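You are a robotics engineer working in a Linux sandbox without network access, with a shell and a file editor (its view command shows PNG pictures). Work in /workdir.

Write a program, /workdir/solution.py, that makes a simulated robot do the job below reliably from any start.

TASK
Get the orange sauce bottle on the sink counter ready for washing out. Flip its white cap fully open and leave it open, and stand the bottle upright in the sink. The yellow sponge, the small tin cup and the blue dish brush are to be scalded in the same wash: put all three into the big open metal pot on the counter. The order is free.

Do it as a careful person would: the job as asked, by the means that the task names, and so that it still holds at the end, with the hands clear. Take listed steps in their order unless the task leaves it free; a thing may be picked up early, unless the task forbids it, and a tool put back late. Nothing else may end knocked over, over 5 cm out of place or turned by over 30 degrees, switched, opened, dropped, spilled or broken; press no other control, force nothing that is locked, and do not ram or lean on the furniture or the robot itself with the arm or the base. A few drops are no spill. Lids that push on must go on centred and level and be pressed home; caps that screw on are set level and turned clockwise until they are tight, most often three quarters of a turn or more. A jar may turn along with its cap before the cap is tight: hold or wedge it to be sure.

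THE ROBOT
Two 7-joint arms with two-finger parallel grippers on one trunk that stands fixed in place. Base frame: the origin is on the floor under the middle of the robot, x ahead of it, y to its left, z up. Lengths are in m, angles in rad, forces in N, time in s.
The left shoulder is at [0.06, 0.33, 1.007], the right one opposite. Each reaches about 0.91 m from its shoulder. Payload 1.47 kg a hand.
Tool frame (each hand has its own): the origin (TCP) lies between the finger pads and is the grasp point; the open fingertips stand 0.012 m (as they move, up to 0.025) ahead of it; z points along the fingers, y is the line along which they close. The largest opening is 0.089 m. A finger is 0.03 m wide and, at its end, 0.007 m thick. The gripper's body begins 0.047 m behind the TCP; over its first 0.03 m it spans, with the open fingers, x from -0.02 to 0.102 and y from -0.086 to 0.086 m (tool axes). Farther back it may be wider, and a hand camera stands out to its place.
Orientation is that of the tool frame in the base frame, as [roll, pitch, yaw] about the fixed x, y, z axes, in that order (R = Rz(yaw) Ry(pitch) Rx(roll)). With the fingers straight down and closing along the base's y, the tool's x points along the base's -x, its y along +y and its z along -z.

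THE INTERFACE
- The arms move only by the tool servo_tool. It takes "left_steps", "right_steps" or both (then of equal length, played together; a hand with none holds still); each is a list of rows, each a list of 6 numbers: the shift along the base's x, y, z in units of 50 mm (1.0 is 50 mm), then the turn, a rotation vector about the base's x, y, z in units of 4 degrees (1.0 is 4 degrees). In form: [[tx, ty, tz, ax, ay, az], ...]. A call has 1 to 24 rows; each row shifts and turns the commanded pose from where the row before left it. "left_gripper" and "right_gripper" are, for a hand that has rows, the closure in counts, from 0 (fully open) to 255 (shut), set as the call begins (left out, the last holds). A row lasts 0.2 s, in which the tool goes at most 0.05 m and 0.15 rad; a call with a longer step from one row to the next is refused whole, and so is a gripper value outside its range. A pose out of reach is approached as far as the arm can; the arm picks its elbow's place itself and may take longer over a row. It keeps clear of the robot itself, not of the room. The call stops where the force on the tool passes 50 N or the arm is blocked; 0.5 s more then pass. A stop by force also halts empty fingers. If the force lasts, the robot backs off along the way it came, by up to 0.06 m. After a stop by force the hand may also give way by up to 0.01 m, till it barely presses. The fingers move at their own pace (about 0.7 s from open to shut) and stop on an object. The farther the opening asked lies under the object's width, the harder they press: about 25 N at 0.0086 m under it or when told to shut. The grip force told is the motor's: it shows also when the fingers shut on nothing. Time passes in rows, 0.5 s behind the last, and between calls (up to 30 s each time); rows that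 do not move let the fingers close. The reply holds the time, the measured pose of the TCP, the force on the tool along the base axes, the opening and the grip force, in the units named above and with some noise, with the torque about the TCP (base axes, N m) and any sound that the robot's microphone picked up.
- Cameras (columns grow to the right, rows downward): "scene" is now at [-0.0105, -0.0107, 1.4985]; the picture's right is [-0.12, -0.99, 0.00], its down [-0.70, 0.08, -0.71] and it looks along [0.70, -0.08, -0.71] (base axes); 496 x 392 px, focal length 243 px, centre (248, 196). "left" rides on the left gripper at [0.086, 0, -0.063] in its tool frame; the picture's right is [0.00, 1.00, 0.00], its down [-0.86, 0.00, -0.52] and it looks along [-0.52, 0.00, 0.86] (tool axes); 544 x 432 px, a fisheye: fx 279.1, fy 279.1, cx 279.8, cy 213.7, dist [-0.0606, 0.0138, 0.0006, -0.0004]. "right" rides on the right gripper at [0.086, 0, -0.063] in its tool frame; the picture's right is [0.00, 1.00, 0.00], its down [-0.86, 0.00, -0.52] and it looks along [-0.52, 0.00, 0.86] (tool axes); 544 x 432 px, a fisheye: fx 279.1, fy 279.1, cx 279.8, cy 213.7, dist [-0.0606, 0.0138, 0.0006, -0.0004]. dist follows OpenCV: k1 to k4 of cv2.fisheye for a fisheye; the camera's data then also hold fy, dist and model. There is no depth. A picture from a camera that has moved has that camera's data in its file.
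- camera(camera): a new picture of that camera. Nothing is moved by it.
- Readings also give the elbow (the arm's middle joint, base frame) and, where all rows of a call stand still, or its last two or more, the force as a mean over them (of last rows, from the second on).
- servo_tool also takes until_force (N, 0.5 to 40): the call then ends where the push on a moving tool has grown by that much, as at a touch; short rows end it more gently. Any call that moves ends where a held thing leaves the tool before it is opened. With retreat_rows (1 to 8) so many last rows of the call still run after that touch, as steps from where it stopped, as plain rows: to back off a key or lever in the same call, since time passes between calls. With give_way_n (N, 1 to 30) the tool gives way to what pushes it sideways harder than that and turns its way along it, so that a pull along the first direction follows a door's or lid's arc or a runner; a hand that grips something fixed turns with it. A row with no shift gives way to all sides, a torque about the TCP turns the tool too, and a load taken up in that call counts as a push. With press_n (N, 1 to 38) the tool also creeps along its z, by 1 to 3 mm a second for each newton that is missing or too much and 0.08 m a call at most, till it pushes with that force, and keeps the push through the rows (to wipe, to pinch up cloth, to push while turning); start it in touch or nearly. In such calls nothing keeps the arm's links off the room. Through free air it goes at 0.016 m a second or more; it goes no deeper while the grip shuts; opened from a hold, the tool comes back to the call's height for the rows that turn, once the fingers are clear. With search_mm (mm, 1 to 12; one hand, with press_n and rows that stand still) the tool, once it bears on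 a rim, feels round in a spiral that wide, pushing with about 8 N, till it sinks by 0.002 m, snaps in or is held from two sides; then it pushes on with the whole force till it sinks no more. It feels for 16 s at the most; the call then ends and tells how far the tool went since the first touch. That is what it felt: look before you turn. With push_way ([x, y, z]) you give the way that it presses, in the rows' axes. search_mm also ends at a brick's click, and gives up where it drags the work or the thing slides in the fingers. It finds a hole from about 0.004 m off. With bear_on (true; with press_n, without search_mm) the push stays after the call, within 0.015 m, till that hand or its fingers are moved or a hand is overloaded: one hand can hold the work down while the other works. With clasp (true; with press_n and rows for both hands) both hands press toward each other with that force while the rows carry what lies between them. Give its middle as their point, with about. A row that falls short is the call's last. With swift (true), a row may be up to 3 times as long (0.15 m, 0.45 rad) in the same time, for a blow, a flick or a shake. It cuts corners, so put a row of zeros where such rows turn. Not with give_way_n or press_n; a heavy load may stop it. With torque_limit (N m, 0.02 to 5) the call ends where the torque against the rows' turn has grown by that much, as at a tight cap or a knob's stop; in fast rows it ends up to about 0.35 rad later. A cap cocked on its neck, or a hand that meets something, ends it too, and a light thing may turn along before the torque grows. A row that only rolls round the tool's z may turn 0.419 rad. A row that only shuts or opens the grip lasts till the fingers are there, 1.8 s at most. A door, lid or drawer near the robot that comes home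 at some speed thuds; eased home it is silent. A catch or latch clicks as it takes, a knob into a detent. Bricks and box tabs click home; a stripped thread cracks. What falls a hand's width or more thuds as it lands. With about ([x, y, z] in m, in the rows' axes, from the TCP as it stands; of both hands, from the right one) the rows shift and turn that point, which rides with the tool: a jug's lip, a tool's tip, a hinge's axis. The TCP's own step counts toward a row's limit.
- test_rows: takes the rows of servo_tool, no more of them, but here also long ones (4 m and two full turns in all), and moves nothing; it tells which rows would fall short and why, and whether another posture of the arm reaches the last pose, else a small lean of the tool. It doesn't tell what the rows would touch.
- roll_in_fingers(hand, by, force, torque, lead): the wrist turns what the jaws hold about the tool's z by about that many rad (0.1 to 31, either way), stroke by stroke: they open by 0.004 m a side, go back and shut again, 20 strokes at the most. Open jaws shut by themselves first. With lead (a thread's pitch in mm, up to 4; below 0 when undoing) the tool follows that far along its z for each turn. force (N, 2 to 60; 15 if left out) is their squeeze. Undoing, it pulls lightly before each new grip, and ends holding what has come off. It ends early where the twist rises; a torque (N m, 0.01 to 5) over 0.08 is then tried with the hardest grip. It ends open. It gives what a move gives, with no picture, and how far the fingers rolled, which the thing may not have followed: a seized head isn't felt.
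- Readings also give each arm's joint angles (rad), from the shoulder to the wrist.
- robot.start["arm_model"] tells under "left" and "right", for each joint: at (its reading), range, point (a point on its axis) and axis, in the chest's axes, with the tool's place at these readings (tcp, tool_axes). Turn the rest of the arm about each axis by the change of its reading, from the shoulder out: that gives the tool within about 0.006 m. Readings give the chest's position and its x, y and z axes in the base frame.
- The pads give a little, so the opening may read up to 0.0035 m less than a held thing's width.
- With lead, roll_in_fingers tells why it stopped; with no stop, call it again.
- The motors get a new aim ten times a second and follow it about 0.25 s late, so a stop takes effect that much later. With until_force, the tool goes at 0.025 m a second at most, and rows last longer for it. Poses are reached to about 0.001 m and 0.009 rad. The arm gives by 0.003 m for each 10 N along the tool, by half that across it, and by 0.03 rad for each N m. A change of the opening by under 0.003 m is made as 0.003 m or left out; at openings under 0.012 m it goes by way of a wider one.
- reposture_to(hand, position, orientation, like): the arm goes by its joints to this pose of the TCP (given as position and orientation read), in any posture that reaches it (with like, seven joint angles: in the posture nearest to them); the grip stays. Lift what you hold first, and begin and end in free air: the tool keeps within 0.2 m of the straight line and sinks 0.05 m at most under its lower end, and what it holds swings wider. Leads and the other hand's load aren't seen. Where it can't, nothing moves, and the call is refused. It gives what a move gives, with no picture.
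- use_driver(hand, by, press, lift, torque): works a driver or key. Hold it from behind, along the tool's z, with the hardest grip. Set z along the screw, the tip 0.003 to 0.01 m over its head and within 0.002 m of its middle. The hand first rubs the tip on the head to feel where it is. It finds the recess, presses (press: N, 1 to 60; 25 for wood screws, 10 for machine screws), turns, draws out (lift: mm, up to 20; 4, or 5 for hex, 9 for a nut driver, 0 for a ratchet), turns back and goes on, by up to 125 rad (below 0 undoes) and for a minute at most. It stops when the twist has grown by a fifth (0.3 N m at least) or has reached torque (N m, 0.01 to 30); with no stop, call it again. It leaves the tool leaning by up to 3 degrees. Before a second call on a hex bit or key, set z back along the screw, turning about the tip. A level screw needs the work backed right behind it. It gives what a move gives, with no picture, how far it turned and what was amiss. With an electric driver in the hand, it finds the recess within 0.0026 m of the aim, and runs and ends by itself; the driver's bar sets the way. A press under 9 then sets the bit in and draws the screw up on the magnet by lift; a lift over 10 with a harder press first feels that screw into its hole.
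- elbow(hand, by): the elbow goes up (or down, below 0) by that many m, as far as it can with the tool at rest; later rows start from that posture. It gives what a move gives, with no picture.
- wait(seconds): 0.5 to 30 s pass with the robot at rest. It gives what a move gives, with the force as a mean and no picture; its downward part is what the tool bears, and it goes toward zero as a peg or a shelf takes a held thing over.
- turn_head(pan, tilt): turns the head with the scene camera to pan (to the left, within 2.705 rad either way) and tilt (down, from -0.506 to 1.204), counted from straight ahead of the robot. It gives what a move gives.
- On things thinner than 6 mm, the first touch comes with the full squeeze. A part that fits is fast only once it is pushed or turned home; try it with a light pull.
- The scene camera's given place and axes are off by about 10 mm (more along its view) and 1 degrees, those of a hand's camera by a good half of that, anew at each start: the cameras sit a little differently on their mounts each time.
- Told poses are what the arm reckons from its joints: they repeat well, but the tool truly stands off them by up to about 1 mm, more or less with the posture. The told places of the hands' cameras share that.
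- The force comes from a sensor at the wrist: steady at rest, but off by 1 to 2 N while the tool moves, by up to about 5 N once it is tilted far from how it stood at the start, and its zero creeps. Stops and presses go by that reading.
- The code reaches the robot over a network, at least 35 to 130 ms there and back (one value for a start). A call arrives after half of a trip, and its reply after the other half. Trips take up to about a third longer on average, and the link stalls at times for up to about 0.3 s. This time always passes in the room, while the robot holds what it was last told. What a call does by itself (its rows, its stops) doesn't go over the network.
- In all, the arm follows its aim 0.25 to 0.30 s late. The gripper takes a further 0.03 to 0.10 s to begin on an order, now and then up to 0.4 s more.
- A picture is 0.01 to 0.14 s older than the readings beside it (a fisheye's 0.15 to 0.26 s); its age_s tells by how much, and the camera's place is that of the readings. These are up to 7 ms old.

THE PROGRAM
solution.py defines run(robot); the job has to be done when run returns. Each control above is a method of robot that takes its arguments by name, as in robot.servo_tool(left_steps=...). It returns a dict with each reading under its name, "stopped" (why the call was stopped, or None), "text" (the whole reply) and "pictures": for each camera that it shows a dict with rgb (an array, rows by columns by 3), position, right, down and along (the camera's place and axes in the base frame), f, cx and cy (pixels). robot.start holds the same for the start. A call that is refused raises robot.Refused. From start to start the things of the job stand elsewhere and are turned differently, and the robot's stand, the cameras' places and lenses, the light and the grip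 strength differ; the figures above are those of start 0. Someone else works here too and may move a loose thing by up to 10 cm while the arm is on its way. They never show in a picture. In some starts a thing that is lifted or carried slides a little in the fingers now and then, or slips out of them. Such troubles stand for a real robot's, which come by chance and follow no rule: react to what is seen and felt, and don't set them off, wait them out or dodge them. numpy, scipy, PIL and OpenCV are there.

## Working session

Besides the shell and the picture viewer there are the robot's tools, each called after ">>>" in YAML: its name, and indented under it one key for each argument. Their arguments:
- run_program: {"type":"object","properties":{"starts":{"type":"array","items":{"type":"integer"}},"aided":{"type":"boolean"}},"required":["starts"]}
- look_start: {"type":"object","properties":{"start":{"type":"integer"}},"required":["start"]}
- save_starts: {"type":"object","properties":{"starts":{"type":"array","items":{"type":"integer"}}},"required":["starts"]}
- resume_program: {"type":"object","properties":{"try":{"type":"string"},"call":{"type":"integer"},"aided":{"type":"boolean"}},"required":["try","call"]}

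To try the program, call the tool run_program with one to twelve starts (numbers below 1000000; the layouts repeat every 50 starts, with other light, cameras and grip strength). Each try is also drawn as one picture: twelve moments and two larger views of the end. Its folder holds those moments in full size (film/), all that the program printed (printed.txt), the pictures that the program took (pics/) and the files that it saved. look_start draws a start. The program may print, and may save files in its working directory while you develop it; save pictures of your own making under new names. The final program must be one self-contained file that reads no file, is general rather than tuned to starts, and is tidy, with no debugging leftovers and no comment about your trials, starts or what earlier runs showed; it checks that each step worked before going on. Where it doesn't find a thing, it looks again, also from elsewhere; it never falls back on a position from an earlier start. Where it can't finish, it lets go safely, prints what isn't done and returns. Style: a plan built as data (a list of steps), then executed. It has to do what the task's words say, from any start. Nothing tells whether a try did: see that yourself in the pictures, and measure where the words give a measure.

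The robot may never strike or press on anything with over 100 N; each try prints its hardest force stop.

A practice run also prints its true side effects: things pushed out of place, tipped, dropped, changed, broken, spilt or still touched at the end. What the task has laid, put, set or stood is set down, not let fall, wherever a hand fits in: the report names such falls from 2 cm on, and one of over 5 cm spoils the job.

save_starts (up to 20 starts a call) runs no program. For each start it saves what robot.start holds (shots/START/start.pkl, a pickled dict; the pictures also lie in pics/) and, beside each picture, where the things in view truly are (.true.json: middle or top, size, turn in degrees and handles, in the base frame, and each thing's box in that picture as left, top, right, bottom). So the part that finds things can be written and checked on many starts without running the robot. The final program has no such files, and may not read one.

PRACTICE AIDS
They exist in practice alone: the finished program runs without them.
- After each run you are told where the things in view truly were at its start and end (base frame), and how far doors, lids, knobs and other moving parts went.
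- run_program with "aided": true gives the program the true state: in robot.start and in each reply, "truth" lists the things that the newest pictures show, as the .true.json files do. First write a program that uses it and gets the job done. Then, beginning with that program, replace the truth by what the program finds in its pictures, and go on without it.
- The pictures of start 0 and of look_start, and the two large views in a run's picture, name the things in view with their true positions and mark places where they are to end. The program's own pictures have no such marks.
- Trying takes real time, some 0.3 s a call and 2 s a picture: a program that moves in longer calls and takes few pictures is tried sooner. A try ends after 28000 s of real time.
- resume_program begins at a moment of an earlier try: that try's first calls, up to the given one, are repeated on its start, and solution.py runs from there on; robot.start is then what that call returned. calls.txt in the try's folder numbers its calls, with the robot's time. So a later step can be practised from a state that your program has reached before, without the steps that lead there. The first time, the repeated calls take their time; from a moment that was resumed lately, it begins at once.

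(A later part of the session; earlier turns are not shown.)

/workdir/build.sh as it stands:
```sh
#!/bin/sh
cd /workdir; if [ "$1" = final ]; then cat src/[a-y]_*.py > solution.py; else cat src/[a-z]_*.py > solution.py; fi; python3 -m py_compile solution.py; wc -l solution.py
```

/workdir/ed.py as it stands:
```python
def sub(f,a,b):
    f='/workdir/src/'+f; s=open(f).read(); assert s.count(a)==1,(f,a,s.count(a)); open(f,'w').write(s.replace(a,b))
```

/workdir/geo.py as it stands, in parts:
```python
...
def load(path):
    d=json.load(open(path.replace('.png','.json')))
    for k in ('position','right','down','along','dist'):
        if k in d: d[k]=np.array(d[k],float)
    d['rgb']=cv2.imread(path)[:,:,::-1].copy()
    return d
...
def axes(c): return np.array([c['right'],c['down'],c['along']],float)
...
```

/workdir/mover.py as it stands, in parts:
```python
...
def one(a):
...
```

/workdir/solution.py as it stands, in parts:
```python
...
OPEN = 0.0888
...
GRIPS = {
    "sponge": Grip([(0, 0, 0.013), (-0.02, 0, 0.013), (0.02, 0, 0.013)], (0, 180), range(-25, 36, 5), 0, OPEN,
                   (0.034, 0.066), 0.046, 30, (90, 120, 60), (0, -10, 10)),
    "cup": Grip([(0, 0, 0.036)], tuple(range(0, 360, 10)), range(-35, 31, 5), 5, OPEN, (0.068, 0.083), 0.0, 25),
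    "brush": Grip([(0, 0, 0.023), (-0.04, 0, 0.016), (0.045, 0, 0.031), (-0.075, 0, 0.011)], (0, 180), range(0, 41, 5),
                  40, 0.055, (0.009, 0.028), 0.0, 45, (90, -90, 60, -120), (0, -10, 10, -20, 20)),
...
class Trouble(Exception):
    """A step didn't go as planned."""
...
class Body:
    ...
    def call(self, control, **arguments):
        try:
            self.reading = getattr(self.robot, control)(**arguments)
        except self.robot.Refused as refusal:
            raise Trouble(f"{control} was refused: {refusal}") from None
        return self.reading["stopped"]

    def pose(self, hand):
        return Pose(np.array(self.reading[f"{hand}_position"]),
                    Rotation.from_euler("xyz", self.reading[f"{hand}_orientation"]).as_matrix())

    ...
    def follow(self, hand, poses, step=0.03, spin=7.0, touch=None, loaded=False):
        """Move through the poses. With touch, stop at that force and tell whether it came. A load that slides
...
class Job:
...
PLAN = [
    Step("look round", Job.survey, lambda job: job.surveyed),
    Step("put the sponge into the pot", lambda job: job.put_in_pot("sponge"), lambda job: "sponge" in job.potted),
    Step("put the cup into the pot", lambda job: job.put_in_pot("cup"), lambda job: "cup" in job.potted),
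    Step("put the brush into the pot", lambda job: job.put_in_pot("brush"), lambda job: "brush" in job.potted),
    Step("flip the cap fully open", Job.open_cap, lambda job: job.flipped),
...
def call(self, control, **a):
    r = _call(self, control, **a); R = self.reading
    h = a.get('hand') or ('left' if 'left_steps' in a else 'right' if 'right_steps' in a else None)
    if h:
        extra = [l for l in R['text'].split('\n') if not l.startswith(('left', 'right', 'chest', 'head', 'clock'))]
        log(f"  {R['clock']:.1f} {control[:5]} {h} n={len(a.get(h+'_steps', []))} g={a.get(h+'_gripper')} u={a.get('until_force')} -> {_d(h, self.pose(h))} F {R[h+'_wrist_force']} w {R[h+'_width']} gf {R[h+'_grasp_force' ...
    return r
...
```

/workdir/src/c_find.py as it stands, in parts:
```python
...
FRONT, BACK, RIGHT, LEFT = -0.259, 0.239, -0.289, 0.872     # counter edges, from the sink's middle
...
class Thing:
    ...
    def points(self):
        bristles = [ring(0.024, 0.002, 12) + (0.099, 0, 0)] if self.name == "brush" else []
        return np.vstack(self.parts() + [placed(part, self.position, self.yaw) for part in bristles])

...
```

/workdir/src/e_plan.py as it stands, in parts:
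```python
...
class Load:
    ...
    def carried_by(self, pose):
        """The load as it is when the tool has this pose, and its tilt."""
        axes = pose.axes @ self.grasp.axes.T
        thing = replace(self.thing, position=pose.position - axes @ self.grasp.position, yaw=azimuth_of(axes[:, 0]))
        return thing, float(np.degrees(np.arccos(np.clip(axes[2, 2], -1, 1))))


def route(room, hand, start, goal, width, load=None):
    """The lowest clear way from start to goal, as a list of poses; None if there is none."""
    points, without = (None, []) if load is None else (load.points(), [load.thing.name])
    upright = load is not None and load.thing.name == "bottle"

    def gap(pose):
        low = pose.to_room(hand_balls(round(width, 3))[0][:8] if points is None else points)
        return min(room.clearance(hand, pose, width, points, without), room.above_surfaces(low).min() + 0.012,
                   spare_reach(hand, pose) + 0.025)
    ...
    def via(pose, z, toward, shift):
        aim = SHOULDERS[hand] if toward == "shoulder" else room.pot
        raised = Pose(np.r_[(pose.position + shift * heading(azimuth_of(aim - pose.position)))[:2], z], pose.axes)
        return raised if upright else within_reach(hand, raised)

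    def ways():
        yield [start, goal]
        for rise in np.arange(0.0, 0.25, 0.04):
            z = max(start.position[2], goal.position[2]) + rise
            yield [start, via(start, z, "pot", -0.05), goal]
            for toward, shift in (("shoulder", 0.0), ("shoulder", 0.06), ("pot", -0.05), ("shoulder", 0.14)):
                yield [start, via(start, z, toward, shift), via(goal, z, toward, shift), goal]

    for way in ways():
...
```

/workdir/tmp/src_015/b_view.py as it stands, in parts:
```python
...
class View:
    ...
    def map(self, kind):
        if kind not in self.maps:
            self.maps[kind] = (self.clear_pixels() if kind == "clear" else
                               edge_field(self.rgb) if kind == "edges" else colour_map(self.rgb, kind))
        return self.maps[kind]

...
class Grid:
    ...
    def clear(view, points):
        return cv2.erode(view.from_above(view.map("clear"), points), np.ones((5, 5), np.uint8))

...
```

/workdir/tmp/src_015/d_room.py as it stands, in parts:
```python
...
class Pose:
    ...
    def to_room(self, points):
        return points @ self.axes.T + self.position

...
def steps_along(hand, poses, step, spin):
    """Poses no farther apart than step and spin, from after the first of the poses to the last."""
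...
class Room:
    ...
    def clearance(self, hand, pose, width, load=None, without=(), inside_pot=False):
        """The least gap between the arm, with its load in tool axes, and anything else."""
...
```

```bash
cd /workdir; n=$(grep -n "CARRY left cup" runs/022_start163/log.txt | head -1 | cut -d: -f1); sed -n "$n,$((n+40))p" runs/022_start163/log.txt | cut -c1-260
```

```text
CARRY left cup [0.6874 0.3162 0.8308] yaw 0.0 lid 0 
    grasp [0.6879 0.3175 0.872 ] side 70 turn 67 lean [-14.   5.] reach 0.053 
    end [0.707  0.0871 0.8774] side 70 turn 86 lean [-16.   6.] reach 0.010 tilt 2
  184.3 servo left n=1 g=0 u=None -> [0.7107 0.1687 1.0699] side -64 turn -47 lean [  7. -11.] reach 0.009 F [-0.3, 0.1, -0.3] w 0.0889 gf 0.1 q [ 0.33  0.65 -0.04  0.88 -0.14  1.46 -0.82]
  188.9 servo left n=20 g=None u=None -> [0.6583 0.2684 1.0699] side 59 turn 72 lean [ 19. -11.] reach 0.070 F [-0.2, 0.1, -0.2] w 0.0889 gf 0.1 q [ 0.56  0.34 -0.41  1.41 -0.23  1.28  1.26]
  view 17 left
CONFIRM cup [0.6923 0.3169 0.8308] yaw 0.0 lid 0 shift [5.  0.7 0. ] 0.0 cert [np.float64(0.93)]
WATCH [('bottle', 0.28, False, 0.73), ('brush', 0.51, True, np.float64(0.7))]
POTLEFT False
  193.6 servo left n=9 g=None u=None -> [0.6944 0.3344 0.9408] side 70 turn 65 lean [-14.   5.] reach 0.028 F [-0.4, 0.0, -0.3] w 0.0889 gf 0.0 q [ 0.08  0.74 -0.3   1.07  0.43  1.49  0.99]
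  view 18 left
CONFIRM cup [0.6917 0.3175 0.8308] yaw 0.0 lid 0 shift [-0.7  0.6  0. ] 0.0 cert [np.float64(0.89), np.float64(0.67)]
  force left [-0.42  0.02 -0.26]
  197.1 servo left n=1 g=None u=None -> [0.697  0.3325 0.9265] side 70 turn 66 lean [-14.   5.] reach 0.031 F [-0.2, 0.0, -0.3] w 0.0889 gf 0.0 q [ 0.08  0.75 -0.3   1.09  0.44  1.46  1.  ]
  201.0 servo left n=12 g=None u=4.0 -> [0.6931 0.3196 0.8722] side 70 turn 66 lean [-14.   5.] reach 0.047 F [-0.6, 0.2, -0.2] w 0.0889 gf 0.0 q [ 0.11  0.76 -0.28  1.23  0.44  1.32  0.97]
  202.6 servo left n=1 g=255 u=None -> [0.6928 0.3192 0.8722] side 70 turn 66 lean [-14.   5.] reach 0.047 F [-0.3, 0.2, -0.3] w 0.0766 gf 20.3 q [ 0.11  0.76 -0.28  1.23  0.44  1.32  0.97]
  204.0 servo left n=4 g=None u=None -> [0.6922 0.3194 0.8871] side 70 turn 66 lean [-14.   5.] reach 0.045 F [-0.4, -0.1, -0.8] w 0.0766 gf 20.8 q [ 0.11  0.75 -0.28  1.21  0.44  1.35  0.98]
  205.9 servo left n=24 g=None u=None -> [0.6875 0.3461 0.9924] side 69 turn 64 lean [-14.   1.] reach 0.037 F [-0.8, 0.4, -0.4] w 0.0 gf 4.5 q [ 0.08  0.61 -0.3   1.15  0.41  1.46  0.98] stopped in row 6 (left hand): the held thing left the tool; the commande
TROUBLE the left arm didn't get there: stopped in row 6 (left hand): the held thing left the tool; the commanded pose is now the measured one
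  207.4 servo left n=1 g=0 u=None -> [0.6875 0.3459 0.992 ] side 69 turn 64 lean [-14.   0.] reach 0.038 F [-0.5, 0.1, -0.3] w 0.0889 gf 0.1 q [ 0.08  0.61 -0.3   1.15  0.41  1.46  0.97]
  209.0 servo left n=5 g=None u=None -> [0.6875 0.3621 1.0599] side 69 turn 62 lean [-14.   0.] reach 0.007 F [-0.1, 0.2, -0.8] w 0.0889 gf 0.0 q [-0.    0.68 -0.29  0.83  0.42  1.7   1.01]
  209.9 servo left n=1 g=0 u=None -> [0.6874 0.3619 1.0602] side 69 turn 62 lean [-14.   0.] reach 0.007 F [-0.4, 0.1, -0.4] w 0.0889 gf 0.1 q [-0.    0.68 -0.29  0.83  0.42  1.7   1.01]
  210.7 servo right n=1 g=0 u=None -> [ 0.3199 -0.4     1.1698] side -0 turn 24 lean [ -0. -31.] reach 0.291 F [0.2, 0.4, -0.1] w 0.0886 gf 0.0 q [-0.04 -1.11 -0.17  2.42 -0.08  1.28 -0.15]
  214.5 servo left n=15 g=None u=None -> [0.3609 0.3998 1.15  ] side 0 turn -19 lean [  0. -31.] reach 0.299 F [0.0, 0.3, -0.3] w 0.0889 gf 0.1 q [ 0.13 -1.02 -0.24  2.45 -0.2   1.16 -0.03]
  215.5 repos left n=0 g=None u=None -> [0.3601 0.3997 1.1499] side 0 turn -19 lean [  0. -31.] reach 0.300 F [-0.2, 0.4, -0.6] w 0.0889 gf 0.1 q [-0.02 -1.   -0.17  2.45 -0.07  1.15 -0.14]
  216.4 servo left n=1 g=None u=None -> [0.36   0.4009 1.1499] side -0 turn -20 lean [ -0. -31.] reach 0.300 F [-0.3, 0.4, -0.6] w 0.0889 gf 0.2 q [-0.02 -1.   -0.18  2.45 -0.07  1.15 -0.15]
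  view 19 left
  220.2 servo left n=9 g=None u=None -> [0.6004 0.4197 1.1206] side 0 turn -12 lean [ -0. -31.] reach 0.182 F [-0.6, 0.5, -0.8] w 0.0889 gf 0.0 q [ 0.1  -0.16 -0.28  1.98  0.07  0.78 -0.22]
  view 20 left
  225.1 servo left n=15 g=None u=None -> [0.4992 0.2997 1.1295] side 80 turn 84 lean [ -0. -10.] reach 0.162 F [-0.4, 0.4, -0.6] w 0.0889 gf 0.2 q [ 0.01 -0.26  0.05  1.89  0.    1.33  1.46]
  view 21 left
  231.8 servo left n=24 g=None u=None -> [0.5429 0.1714 1.1288] side -83 turn -65 lean [-3. -9.] reach 0.113 F [-0.4, 0.6, -0.2] w 0.0889 gf 0.1 q [ 0.28 -0.03  0.03  1.65 -0.    1.34 -1.13]
  233.2 servo left n=4 g=None u=None -> [0.5504 0.1505 1.1302] side -110 turn -90 lean [-4. -9.] reach 0.103 F [-0.6, 0.1, -0.4] w 0.0889 gf 0.0 q [ 0.3   0.02  0.05  1.6   0.    1.35 -1.57]
  view 22 left
  239.1 servo left n=20 g=None u=None -> [0.5002 0.0514 1.1505] side -25 turn 11 lean [-25. -54.] reach 0.301 F [-0.4, 0.7, -0.5] w 0.0889 gf 0.0 q [ 0.13 -0.46  0.44  2.45  0.18  0.08  0.03]
  view 23 left
  243.7 servo left n=13 g=None u=None -> [0.359  0.3998 1.1503] side 0 turn -20 lean [  0. -31.] reach 0.301 F [-0.3, 0.2, -0.1] w 0.0889 gf 0.1 q [-0.08 -1.   -0.14  2.46 -0.03  1.14 -0.18]
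  244.6 repos left n=0 g=None u=None -> [0.36   0.4005 1.1502] side 0 turn -20 lean [  0. -31.] reach 0.301 F [-0.4, 0.6, -0.5] w 0.0889 gf 0.0 q [-0.04 -1.   -0.17  2.45 -0.06  1.14 -0.16]
  246.4 servo right n=6 g=None u=None -> [ 0.3599 -0.2497  1.1503] side -0 turn -23 lean [ -0. -31.] reach 0.297 F [0.2, 0.7, 0.2] w 0.0886 gf 0.0 q [ 0.02 -1.    0.2   2.44  0.09  1.15  0.16]
  view 24 right
  250.1 servo right n=8 g=None u=None -> [ 0.5805 -0.2206  1.0995] side 0 turn -14 lean [  0. -31.] reach 0.206 F [0.4, 0.6, -0.2] w 0.0886 gf 0.1 q [-0.13 -0.22  0.34  2.09 -0.06  0.73  0.26]
```

View /workdir/runs/022_start62/film.png

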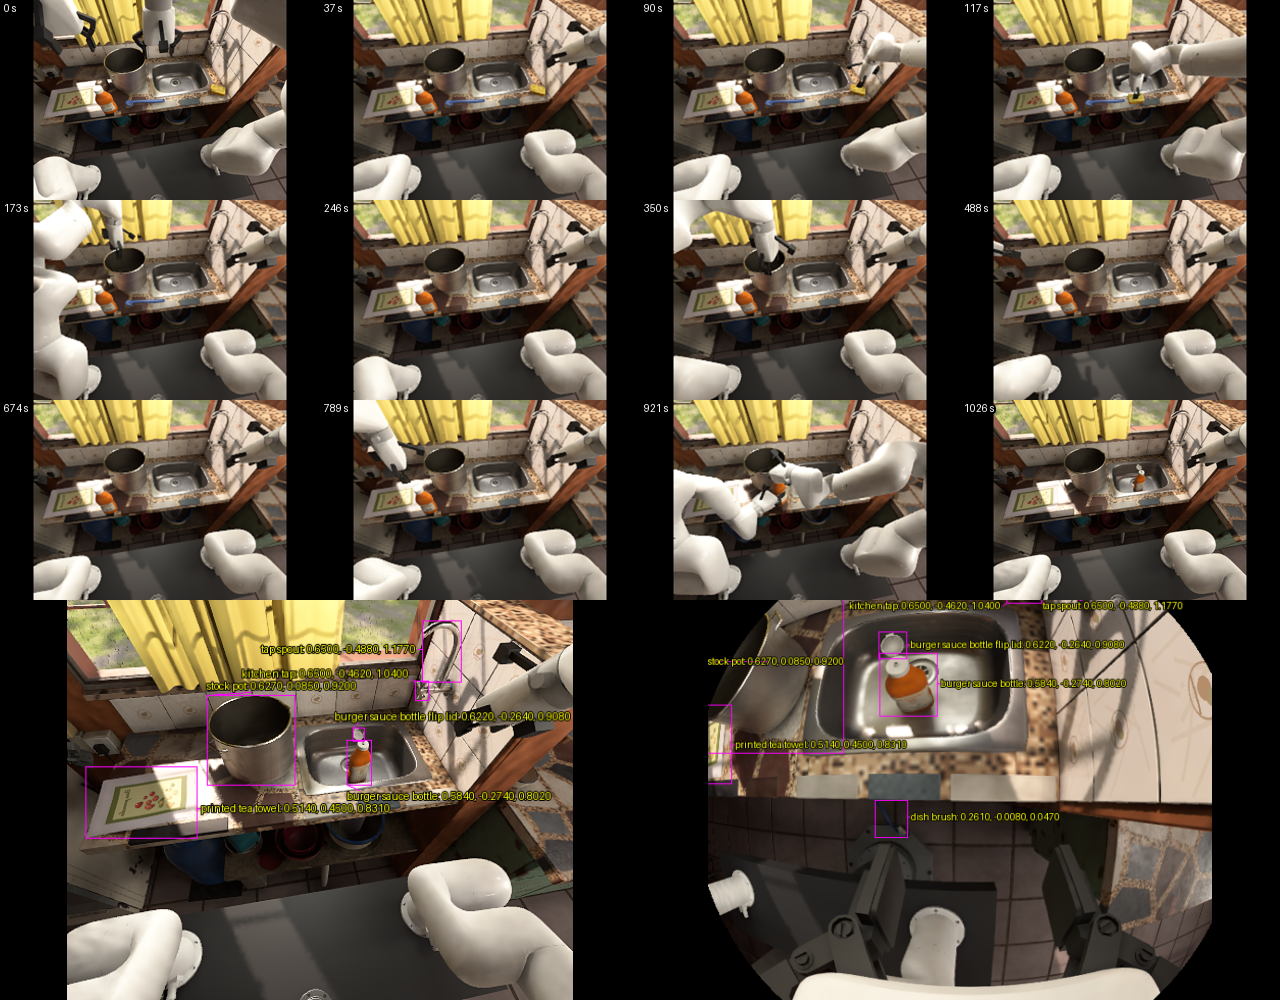

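```bash
cd /workdir; cat fake.py; cat mover.py; cat sheet.py; cat dv.py
```

```text
from dv import *
import dv, xlib
TH=pickle.load(open('tmp/things.pkl','rb'))
def desc(h,p): return f"{p.position.round(3)} side {p.camera_side():.0f} turn {wrist_turn(h,p):.0f} lean {np.degrees(p.lean()[:2]).round()} reach {spare_reach(h,p):.3f}"
class FB(Body):
    def __init__(s): s.p=dict(PARK); s.w={'left':OPEN,'right':OPEN}; s.trail={'left':[],'right':[]}; s.held=None; s.len=0; s.minreach=1; s.maxreach=0; s.mounts={}
    def pose(s,h): return s.p[h]
    def width(s,h): return s.w[h]
    def force(s,h): return np.zeros(3)
    def look(s,h): return 1
    def jaws(s,h,o): s.w[h]=max(o,s.held or 0) ; s.held=None; return s.w[h]
    def reposture(s,h,p,j): s.p[h]=p
    def follow(s,h,poses,step=0.03,spin=7,touch=None,loaded=False):
        if not poses: return False
        st=steps_along(h,[s.p[h],*poses],max(step,0.01),spin); s.trail[h]+=[s.p[h]]+st; s.p[h]=poses[-1]; s.len+=len(st)
        s.minreach=min(s.minreach,*(spare_reach(h,p) for p in st)); s.maxreach=max(s.maxreach,*(spare_reach(h,p) for p in st))
        return step==0.001
class FJ(Job):
    verbose=True
    def survey(s): s.surveyed=True
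    def confirm(s,name,views):
        if not views: raise Trouble('no lookout '+name)
        s.body.held=0.05 if name=='bottle' else np.mean(GRIPS[name].widths); return s.known(name)
    def watch(s,*a): pass
    def flip_lid(s): s.room.things['bottle'].lid_angle=LID_STOP
    def holds(s,*a): return True
    def bears(s,*a): return True
    def lower(s,h,way,early): s.body.follow(h,way)
    def carry(s,h,load,way,*a,**k):
        s.moves.append(load.thing.name[:2]+h[0].upper())
        if s.verbose:
            th,tilt=load.carried_by(way[-1])
            print('  ',load.thing.name,h,'grasp',desc(h,load.pose_for(load.thing)),'\n        end',desc(h,way[-1]),'tilt %.0f'%tilt,'rel',(th.position-s.room.sink).round(3))
        Job.carry(s,h,load,way,*a,**k)
dv.cap_as_seen=lambda b,v:b
dv.seen_in_pot=lambda *a:True
dv.pot_has_left=lambda *a:False
def mk(s):
    T=TH[s]; room=Room(T['sink']); room.pot=T['pot']; room.handles=130
    for n in ('bottle','brush','sponge'): room.things[n]=Thing(n,*T[n])
    room.things['cup']=Thing('cup',T['sink']+[-0.025,0.542,0],0)
    j=FJ.__new__(FJ); Job.__init__(j,type('R',(),{'start':None})); j.body=FB(); j.room=room; j.surveyed=True; j.moves=[]
    return j
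def play(j):
    bad=[]
    for step in PLAN[1:]:
      for k in range(2):
        try: step.action(j); break
        except Trouble as t:
            bad.append(f'{step.title}: {t}'); j.body=FB()
    return bad
if __name__=='__main__':
    for s in map(int,sys.argv[1:]):
        t=time.time(); j=mk(s); print('== start',s,j.room.sink); bad=play(j); print(bad,'reach %.3f %.3f'%(j.body.minreach,j.body.maxreach),round(time.time()-t))
import os; os.environ['OMP_NUM_THREADS']=os.environ['OPENBLAS_NUM_THREADS']='1'
from fake import *
import io, contextlib, multiprocessing as mp
FJ.verbose=False
def world(seed,who):
    rng=np.random.default_rng(seed); j=mk(int(rng.integers(12))); r=j.room
    d=np.array([0.718+rng.choice([-0.1,-0.05,0,0.05,0.05]),-0.275+rng.choice([-0.05,0,0.05,0.1]),r.level])-r.sink
    r.sink=r.sink+d; r.pot=r.pot+d
    for t in r.things.values(): t.position=t.position+d
    sh=np.zeros(3)
    if rng.random()<0.3: r.things['brush'].position=r.sink+[-0.23,0.228,0]
    for k in range(500):
        if who=='none': break
        sh=rng.uniform(0.04,0.1)*heading(rng.uniform(0,360))
        if who=='pot':
            pts=ring(0.12,0)+r.pot+sh
            if r.on_counter(pts).min()>0 and r.from_things(pts+0.01*UP).min()>0.008: r.pot=r.pot+sh; break
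        else:
            t=replace(r.things[who],position=r.things[who].position+sh); p=t.points()
            if r.on_counter(p).min()>-0.005 and r.free_space(p,[who]).min()>0.006: r.things[who]=t; break
    return j,sh
def one(a):
    j,sh=world(*a); r=j.room; who=a[1]
    rel=(r.pot if who in('pot','none') else r.things[who].position)-r.sink
    dv.Job=Job; old=dv.Job
    out=io.StringIO(); t=time.time()
    g=run.__globals__; g['Job']=lambda robot:j; PLAN[0].action=lambda job:(job.survey(),setattr(job,'body',FB()))
    with contextlib.redirect_stdout(out): run(None)
    g['Job']=old
    txt=out.getvalue()
    return a,(r.sink[:2]-[0.718,-0.275]).round(2),rel[:2].round(3),' '.join(j.moves),txt,round(time.time()-t)
if __name__=='__main__':
    jobs=[(s,w) for w in sys.argv[3:] for s in range(int(sys.argv[1]),int(sys.argv[2]))]
    n=Counter()
    with mp.Pool(os.cpu_count()) as P:
        for a,d,rel,mv,txt,t in P.imap(one,jobs):
            n[a[1],'fail' if 'Not done' in txt else 'trouble' if txt else 'ok']+=1
            if txt: print(a,d,rel,mv,t,'FAIL' if 'Not done' in txt else '',list(dict.fromkeys(l.split("': ")[-1] for l in txt.strip().split('\n') if l.startswith('Tr'))),flush=True)
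    print(dict(n))
from dv import *
run=sys.argv[1]; ns=[]
for a in sys.argv[2:]:
    ns+=list(range(int(a.split('-')[0]),int(a.split('-')[-1])+1))
ims=[]
for n in ns:
    try: im=bright(RV(run,n))
    except FileNotFoundError: continue
    if len(ns)>6: im=cv2.resize(im,None,fx=0.66,fy=0.66,interpolation=cv2.INTER_AREA)
    cv2.putText(im,str(n),(4,20),0,0.7,(0,255,0),2); ims.append(im)
save('tmp/a.png',tile(ims,4 if len(ns)>6 else 3))
import glob,pickle,time,sys
for f in sorted(glob.glob('/workdir/src/[a-y]_*.py')): exec(compile(open(f).read(),f,'exec'))
from geo import save,tile
np.set_printoptions(suppress=True,linewidth=200,precision=4)
CAL=pickle.load(open('tmp/cal12.pkl','rb'))
CAMS={'l':'left','r':'right','s':'scene'}
def V(s,n):
    c=pickle.load(open(f'runs/011_start{s}/{n}.pkl','rb'))
    return View(CAMS[n[0]],c,(*c['tool'],0.089) if 'tool' in c else None).mount(CAL[s][1][CAMS[n[0]]])
def RV(run,n,mount=None):
    d=glob.glob(f'runs/{run}')[0]; v=View.__new__(View); v.__dict__.update(pickle.load(open(f'{d}/v{n:02d}.pkl','rb'))); v.maps={}
    if mount is not None: v.mount(mount[v.camera])
    return v
ALL='l0 l1 l2 l3 r0 r1 r2 r3'.split()
def bright(v): return (255*(v.rgb/255.)**0.7).astype(np.uint8)
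def show(v,parts,size=120,k=3,centre=None):
    uv=np.vstack([v.outline(p)[0] for p in parts]); c=np.round(uv.mean(0) if centre is None else v.project(centre)).astype(int)-size//2
    im=cv2.warpAffine(bright(v),np.array([[k,0,-c[0]*k],[0,k,-c[1]*k]],float),(size*k,size*k),flags=cv2.INTER_CUBIC)
    for p in uv: cv2.circle(im,tuple(np.round((p-c)*k).astype(int).tolist()),1,(0,255,0),-1)
    return im
```

View /workdir/runs/022_start163/film.png

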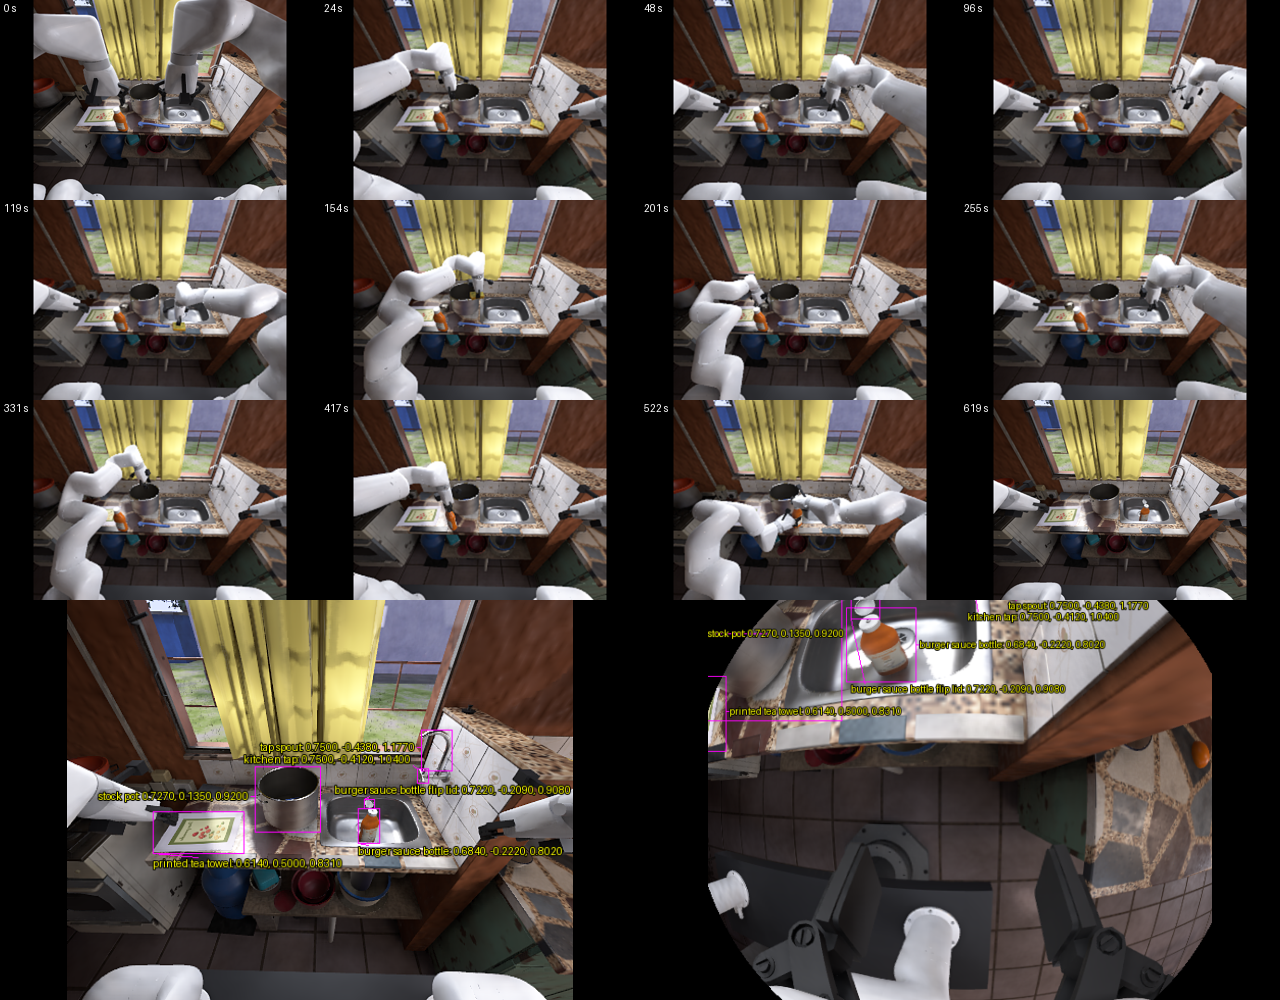

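```bash
cd /workdir; grep -n "view \(2[7-9]\|3[0-3]\) \|CONFIRM cup\|INPOT" runs/022_start163/log.txt | cut -c1-200; python3 sheet.py 022_start163 17 20 28-31
cat > edge.py <<'E'
import os; os.environ['OMP_NUM_THREADS']=os.environ['OPENBLAS_NUM_THREADS']='1'
from mover import *
_route=dv.route
REC=[]
def spy(room,hand,start,goal,width,load=None):
    w=_route(room,hand,start,goal,width,load)
    if load is not None and w and sys._getframe(1).f_code.co_name=='go':
        ps=[start]+steps_along(hand,w,0.01,5)
        c=np.array([p.to_room(load.points()).mean(0)-room.sink for p in ps]); low=np.array([p.to_room(load.points())[:,2].min()-room.level for p in ps])
        m=c[:,0]-FRONT
        gap=min(room.clearance(hand,p,width,load.points(),[load.thing.name]) for p in ps)
        REC.append((load.thing.name[:2]+hand[0].upper(),m[0],m.min(),m[low>0.06].min() if (low>0.06).any() else np.nan,low.max(),gap,len(w)))
    return w
dv.route=spy
def two(a):
    REC.clear(); r=one(a); return r,list(REC)
if __name__=='__main__':
    jobs=[(s,w) for w in sys.argv[3:] for s in range(int(sys.argv[1]),int(sys.argv[2]))]
    A={}; n=Counter()
    with mp.Pool(os.cpu_count()) as P:
        for (a,d,rel,mv,txt,t),rec in P.imap(two,jobs):
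            n[a[1],'fail' if 'Not done' in txt else 'trouble' if txt else 'ok']+=1
            if txt: print(a,d,rel,mv,txt)
            for k,*v in rec: A.setdefault(k,[]).append(v)
    print(dict(n)); print('start margin, least, least when >6cm up, top height, gap, corners: min / median / max (mm)')
    for k,v in A.items():
        v=np.array(v)*[1000,1000,1000,1000,1000,1]; print(k,len(v),np.nanmin(v,0).round(),np.nanmedian(v,0).round(),np.nanmax(v,0).round())
E
time python3 edge.py 0 24 none 2>&1 | grep -v Warn | tail
```

```text
90:INPOT sponge True
97:CONFIRM cup [0.6923 0.3169 0.8308] yaw 0.0 lid 0 shift [5.  0.7 0. ] 0.0 cert [np.float64(0.93)]
102:CONFIRM cup [0.6917 0.3175 0.8308] yaw 0.0 lid 0 shift [-0.7  0.6  0. ] 0.0 cert [np.float64(0.89), np.float64(0.67)]
136:  view 27 right
149:  view 28 left
150:CONFIRM cup [0.7064 0.4564 0.8308] yaw 0.0 lid 0 shift [0.5 0.3 0. ] 0.0 cert [np.float64(0.9)]
154:  view 29 left
155:CONFIRM cup [0.7039 0.4546 0.8308] yaw 0.0 lid 0 shift [-2.5 -1.8  0. ] 0.0 cert [np.float64(0.85), np.float64(1.04)]
163:  view 30 left
172:  view 31 left
173:INPOT cup True
179:  view 32 left
184:  view 33 left
203:INPOT brush True
  v=np.array(v)*[1000,1000,1000,1000,1000,1]; print(k,len(v),np.nanmin(v,0).round(),np.nanmedian(v,0).round(),np.nanmax(v,0).round())
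{('none', 'ok'): 24}
start margin, least, least when >6cm up, top height, gap, corners: min / median / max (mm)
spR 24 [55. 38. nan 15. 15.  2.] [57. 38. nan 15. 18.  2.] [59. 38. nan 15. 19.  2.]
spL 24 [ 38. -38. -38. 207.  17.   3.] [ 38.  11.  11. 210.  25.   3.] [ 38.  38.  39. 252.  25.   4.]
cuL 24 [234. 224. 224. 207.  20.   3.] [234. 225. 225. 212.  21.   3.] [234. 226. 226. 222.  23.   3.]
brL 24 [ 29. -16. -16. 226.  19.   3.] [ 43.  -3.  -3. 252.  24.   3.] [ 84.  42.  42. 277.  25.   3.]
boL 24 [27. 27. nan 19. 23.  2.] [36. 36. nan 19. 39.  2.] [73. 72. nan 19. 60.  2.]
boR 24 [72. 72. nan 19. 18.  2.] [72. 72. nan 19. 18.  2.] [72. 72. nan 19. 18.  2.]
brR 3 [51. 48. nan 15. 40.  2.] [51. 48. nan 15. 60.  2.] [52. 52. nan 15. 60.  2.]
real	4m52.299s
user	9m10.791s
sys	0m0.218s
```

View /workdir/tmp/a.png

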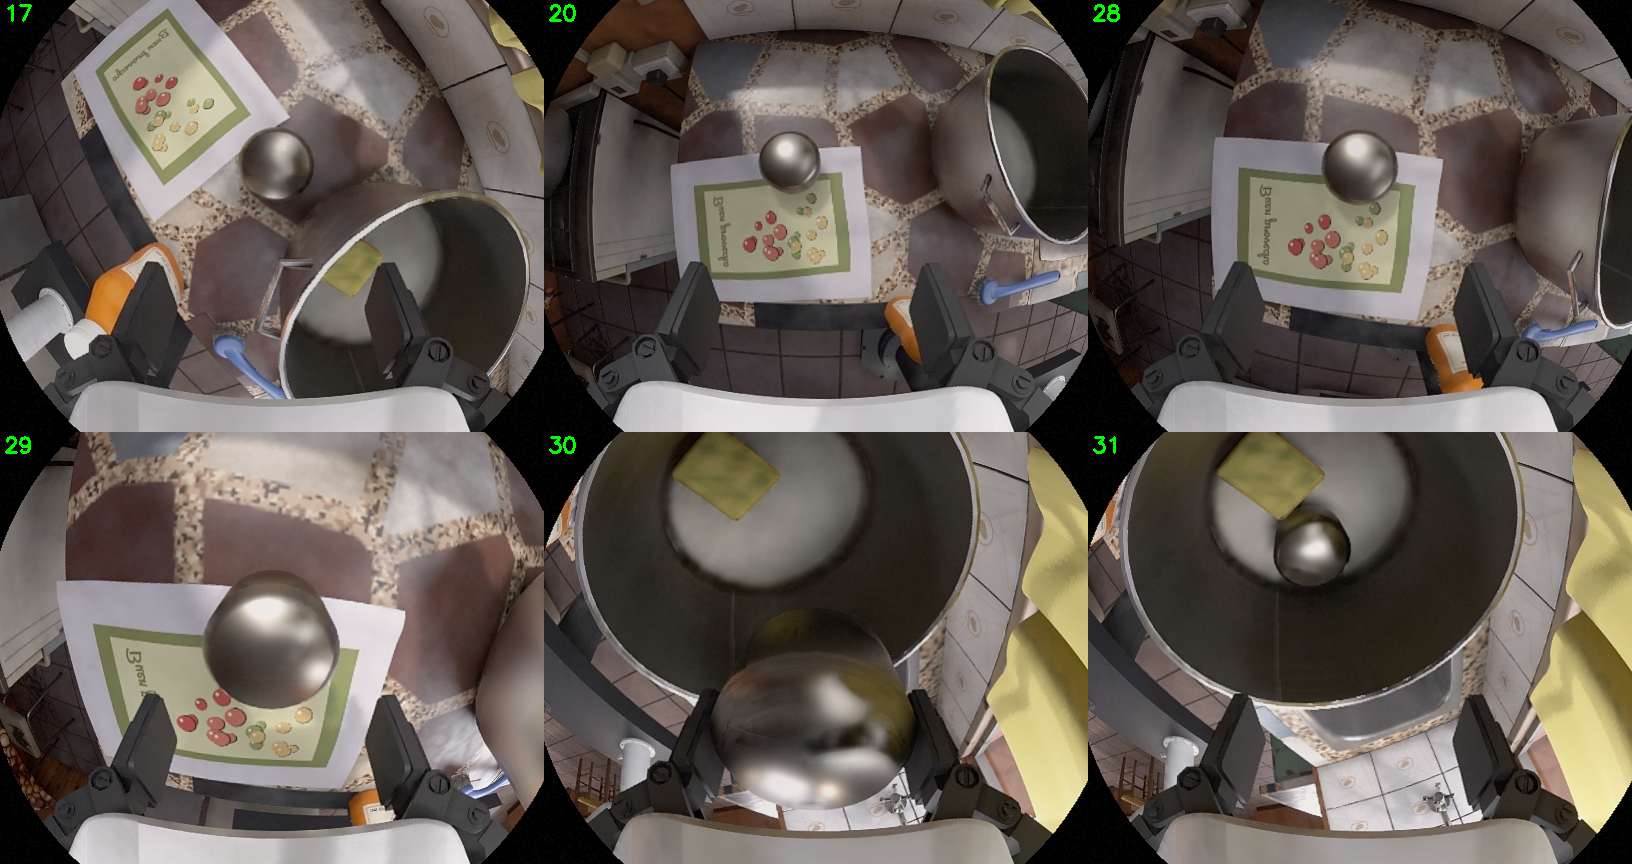

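```bash
cd /workdir; cat > tmp/grab.py <<'E'
import os,sys; sys.path.insert(0,'/workdir'); os.environ['OMP_NUM_THREADS']=os.environ['OPENBLAS_NUM_THREADS']='1'
from mover import *
import copy
_route=dv.route; REC=[]
def spy(room,hand,start,goal,width,load=None):
    if load is not None and sys._getframe(1).f_code.co_name=='go': REC.append(copy.deepcopy((room,hand,start,goal,width,load)))
    return _route(room,hand,start,goal,width,load)
dv.route=spy
def two(a):
    REC.clear(); one(a); return list(REC)
if __name__=='__main__':
    jobs=[(s,'none') for s in range(20)]+[(s,'brush') for s in range(100,116)]
    with mp.Pool(os.cpu_count()) as P: R=sum(P.map(two,jobs,1),[])
    pickle.dump(R,open('tmp/routes.pkl','wb')); print(len(R))
E
nproc; timeout 570 python3 tmp/grab.py
```

```text
2
225
```

```bash
cd /workdir; cp src/e_plan.py tmp/e_plan_before.py; cat > tmp/rt.py <<'E'
import os,sys; sys.path.insert(0,'/workdir'); os.environ['OMP_NUM_THREADS']=os.environ['OPENBLAS_NUM_THREADS']='1'
from dv import *
import warnings; warnings.simplefilter('ignore')
R=pickle.load(open('tmp/routes.pkl','rb')); A={}
for room,hand,start,goal,width,load in R:
    t=time.time(); w=route(room,hand,start,goal,width,load); t=time.time()-t
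    k=load.thing.name[:2]+hand[0].upper()+('pot' if goal.position[2]>room.level+0.2 and load.thing.name!='bottle' else '')
    if w is None: print(k,'none'); continue
    ps=[start]+steps_along(hand,w,0.01,5)
    m=np.array([load.carried_by(p)[0].position[0]-room.sink[0]-FRONT for p in ps]); low=np.array([p.to_room(load.points())[:,2].min()-room.level for p in ps])
    gap=min(room.clearance(hand,p,width,load.points(),[load.thing.name]) for p in ps)
    f=lambda h: m[low>h].min() if (low>h).any() else np.nan
    A.setdefault(k,[]).append(np.r_[1000*np.array([m[0],m.min(),f(0.05),f(0.1),low.max(),gap]),len(w),t*100])
print('start margin, least, >5cm up, >10cm up, top height, gap, corners, cs: min / median / max (mm)')
for k,v in A.items():
    v=np.array(v); print(k,len(v),np.nanmin(v,0).round(),np.nanmedian(v,0).round(),np.nanmax(v,0).round())
E
python3 tmp/rt.py
python3 - <<'E'
from ed import sub
sub('e_plan.py','''        yield [start, goal]
        for rise in np.arange(0.0, 0.25, 0.04):
            z = max(start.position[2], goal.position[2]) + rise
''','''        yield [start, goal]
        heights = max(start.position[2], goal.position[2]) + np.arange(0.0, 0.25, 0.04)
        if load is not None:    # rising close to the pot keeps a load away from the counter's edge
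            for (low, high), z in product(INWARD, heights[:3]):
                yield [start, via(start, start.position[2], "pot", low), via(start, z, "pot", high), goal]
        for z in heights:
''')
sub('e_plan.py','''def route(room,''','''INWARD = [(0.06, 0.09), (0.04, 0.07), (0.02, 0.06), (0.02, 0.04), (0.0, 0.04), (0.0, 0.02), (0.0, 0.0)]


def route(room,''')
E
python3 tmp/rt.py
```

```text
start margin, least, >5cm up, >10cm up, top height, gap, corners, cs: min / median / max (mm)
spR 36 [71. 48. nan nan 15. 15.  2.  1.] [73. 48. nan nan 15. 18.  2.  2.] [74. 60. nan nan 15. 19.  2.  2.]
spLpot 36 [ 48. -28. -28. -28. 207.  17.   3.   4.] [ 48.  22.  22.  22. 212.  25.   3.   4.] [ 60.  60.  61.  62. 252.  25.   4.  88.]
cuLpot 36 [234. 225. 225. 225. 207.  20.   3.   3.] [234. 227. 227. 227. 213.  22.   3.   3.] [234. 234. 235. 236. 223.  23.   3.   4.]
brLpot 36 [ 21. -17. -17. -17. 223.  19.   3.   3.] [ 51.  11.  11.  11. 250.  25.   3.   4.] [ 96.  62.  62.  62. 310.  25.   3.  22.]
boL 36 [27. 27. nan nan 19. 23.  2.  1.] [37. 37. nan nan 19. 44.  2.  1.] [73. 72. nan nan 19. 60.  2.  2.]
boR 36 [72. 72. nan nan 19. 18.  2.  1.] [72. 72. nan nan 19. 18.  2.  2.] [72. 72. nan nan 19. 18.  2.  2.]
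brR 7 [51. 48. nan nan 15. 22.  2.  0.] [71. 52. nan nan 15. 40.  2.  0.] [98. 72. nan nan 15. 60.  2.  1.]
brL 2 [101.  48.  nan  nan  15.  11.   2.   1.] [110.  48.  nan  nan  15.  13.   2.   1.] [119.  48.  nan  nan  15.  15.   2.   1.]
start margin, least, >5cm up, >10cm up, top height, gap, corners, cs: min / median / max (mm)
spR 36 [71. 48. nan nan 15. 15.  2.  1.] [73. 48. nan nan 15. 18.  2.  2.] [74. 60. nan nan 15. 19.  2.  2.]
spLpot 36 [ 48.  48.  52.  57. 207.  15.   4.   4.] [ 48.  48.  55.  62. 212.  22.   4.  23.] [ 60.  60.  97. 105. 250.  25.   4.  35.]
cuLpot 36 [234. 225. 225. 225. 207.  20.   3.  28.] [234. 227. 227. 227. 213.  22.   3.  33.] [234. 234. 235. 236. 223.  23.   3.  43.]
brLpot 36 [ 21.  21.  52.  59. 228.  17.   4.   4.] [ 51.  51.  78.  86. 258.  22.   4.  18.] [ 96.  96.  97. 100. 352.  25.   4.  36.]
boL 36 [27. 27. nan nan 19. 23.  2.  1.] [37. 37. nan nan 19. 44.  2.  1.] [73. 72. nan nan 19. 60.  2.  2.]
boR 36 [72. 72. nan nan 19. 18.  2.  1.] [72. 72. nan nan 19. 18.  2.  2.] [72. 72. nan nan 19. 18.  2.  3.]
brR 7 [51. 48. nan nan 15. 22.  2.  0.] [71. 52. nan nan 15. 40.  2.  0.] [98. 72. nan nan 15. 60.  2.  1.]
brL 2 [101.  48.  nan  nan  15.  11.   2.   1.] [110.  48.  nan  nan  15.  13.   2.   1.] [119.  48.  nan  nan  15.  15.   2.   1.]
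```

```bash
cd /workdir; python3 - <<'E'
from ed import sub
sub('e_plan.py','''INWARD = [(0.06, 0.09), (0.04, 0.07), (0.02, 0.06), (0.02, 0.04), (0.0, 0.04), (0.0, 0.02), (0.0, 0.0)]
''','''INWARD = [(0.06, 0.10), (0.04, 0.07), (0.02, 0.10), (0.02, 0.06), (0.0, 0.12), (0.02, 0.04), (0.0, 0.08), (0.0, 0.04),
          (0.0, 0.0)]   # shifts toward the pot, before and after rising
''')
sub('e_plan.py','heights[:3]','heights[:2]')
E
python3 tmp/rt.py
```

```text
start margin, least, >5cm up, >10cm up, top height, gap, corners, cs: min / median / max (mm)
spR 36 [71. 48. nan nan 15. 15.  2.  1.] [73. 48. nan nan 15. 18.  2.  2.] [74. 60. nan nan 15. 19.  2.  2.]
spLpot 36 [ 48.  48.  52.  57. 207.  15.   4.   4.] [ 48.  48.  60.  71. 216.  19.   4.  24.] [ 60.  60.  98. 109. 250.  25.   4.  31.]
cuLpot 36 [234. 225. 225. 225. 207.  20.   3.  13.] [234. 227. 227. 227. 213.  22.   3.  26.] [234. 234. 235. 236. 223.  23.   3.  28.]
brLpot 36 [ 21.  21.  52.  59. 228.  17.   4.   4.] [ 51.  51.  78.  85. 251.  22.   4.  17.] [ 96.  96.  97. 100. 310.  25.   4.  35.]
boL 36 [27. 27. nan nan 19. 23.  2.  1.] [37. 37. nan nan 19. 44.  2.  1.] [73. 72. nan nan 19. 60.  2.  2.]
boR 36 [72. 72. nan nan 19. 18.  2.  1.] [72. 72. nan nan 19. 18.  2.  2.] [72. 72. nan nan 19. 18.  2.  2.]
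brR 7 [51. 48. nan nan 15. 22.  2.  0.] [71. 52. nan nan 15. 40.  2.  0.] [98. 72. nan nan 15. 60.  2.  1.]
brL 2 [101.  48.  nan  nan  15.  11.   2.   1.] [110.  48.  nan  nan  15.  13.   2.   1.] [119.  48.  nan  nan  15.  15.   2.   1.]
```

```bash
cd /workdir; cat > tmp/zz_drop.py <<'E'


import random as _rnd
_dropped = set()
_go = Job.go
def go(self, hand, goal, load=None):
    if load is None or load.thing.name == 'bottle' or goal.position[2] < self.room.level + 0.2 or load.thing.name in _dropped:
        return _go(self, hand, goal, load)
    body, name = self.body, load.thing.name
    _dropped.add(name)
    way = route(self.room, hand, body.pose(hand), goal, body.width(hand), load)
    steps = steps_along(hand, way, 0.02, 5.0)
    h = _rnd.SystemRandom().uniform(0.04, 0.17)
    k = next(i for i, p in enumerate(steps) if p.to_room(load.points())[:, 2].min() > self.room.level + h)
    body.follow(hand, steps[:k + 1], 0.021, 5.1)
    t = load.carried_by(body.pose(hand))[0]
    part = [body.pose(hand), *steps[k + 1:k + 4]]
    rows = [np.r_[(b.position - a.position) / 0.05, Rotation.from_matrix(b.axes @ a.axes.T).as_rotvec(degrees=True) / 4].tolist() for a, b in zip(part, part[1:])]
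    body.call('servo_tool', **{f'{hand}_steps': rows, f'{hand}_gripper': round(255 * (1 - GRIPS[name].opening / OPEN))})
    print('DROP', name, (t.position - self.room.sink).round(3))
    raise Trouble('test drop')
Job.go = go
del PLAN[4:6]
ATTEMPTS = 3
E
./build.sh; cat tmp/zz_drop.py >> solution.py; python3 -m py_compile solution.py
```

```text
1639 solution.py
```

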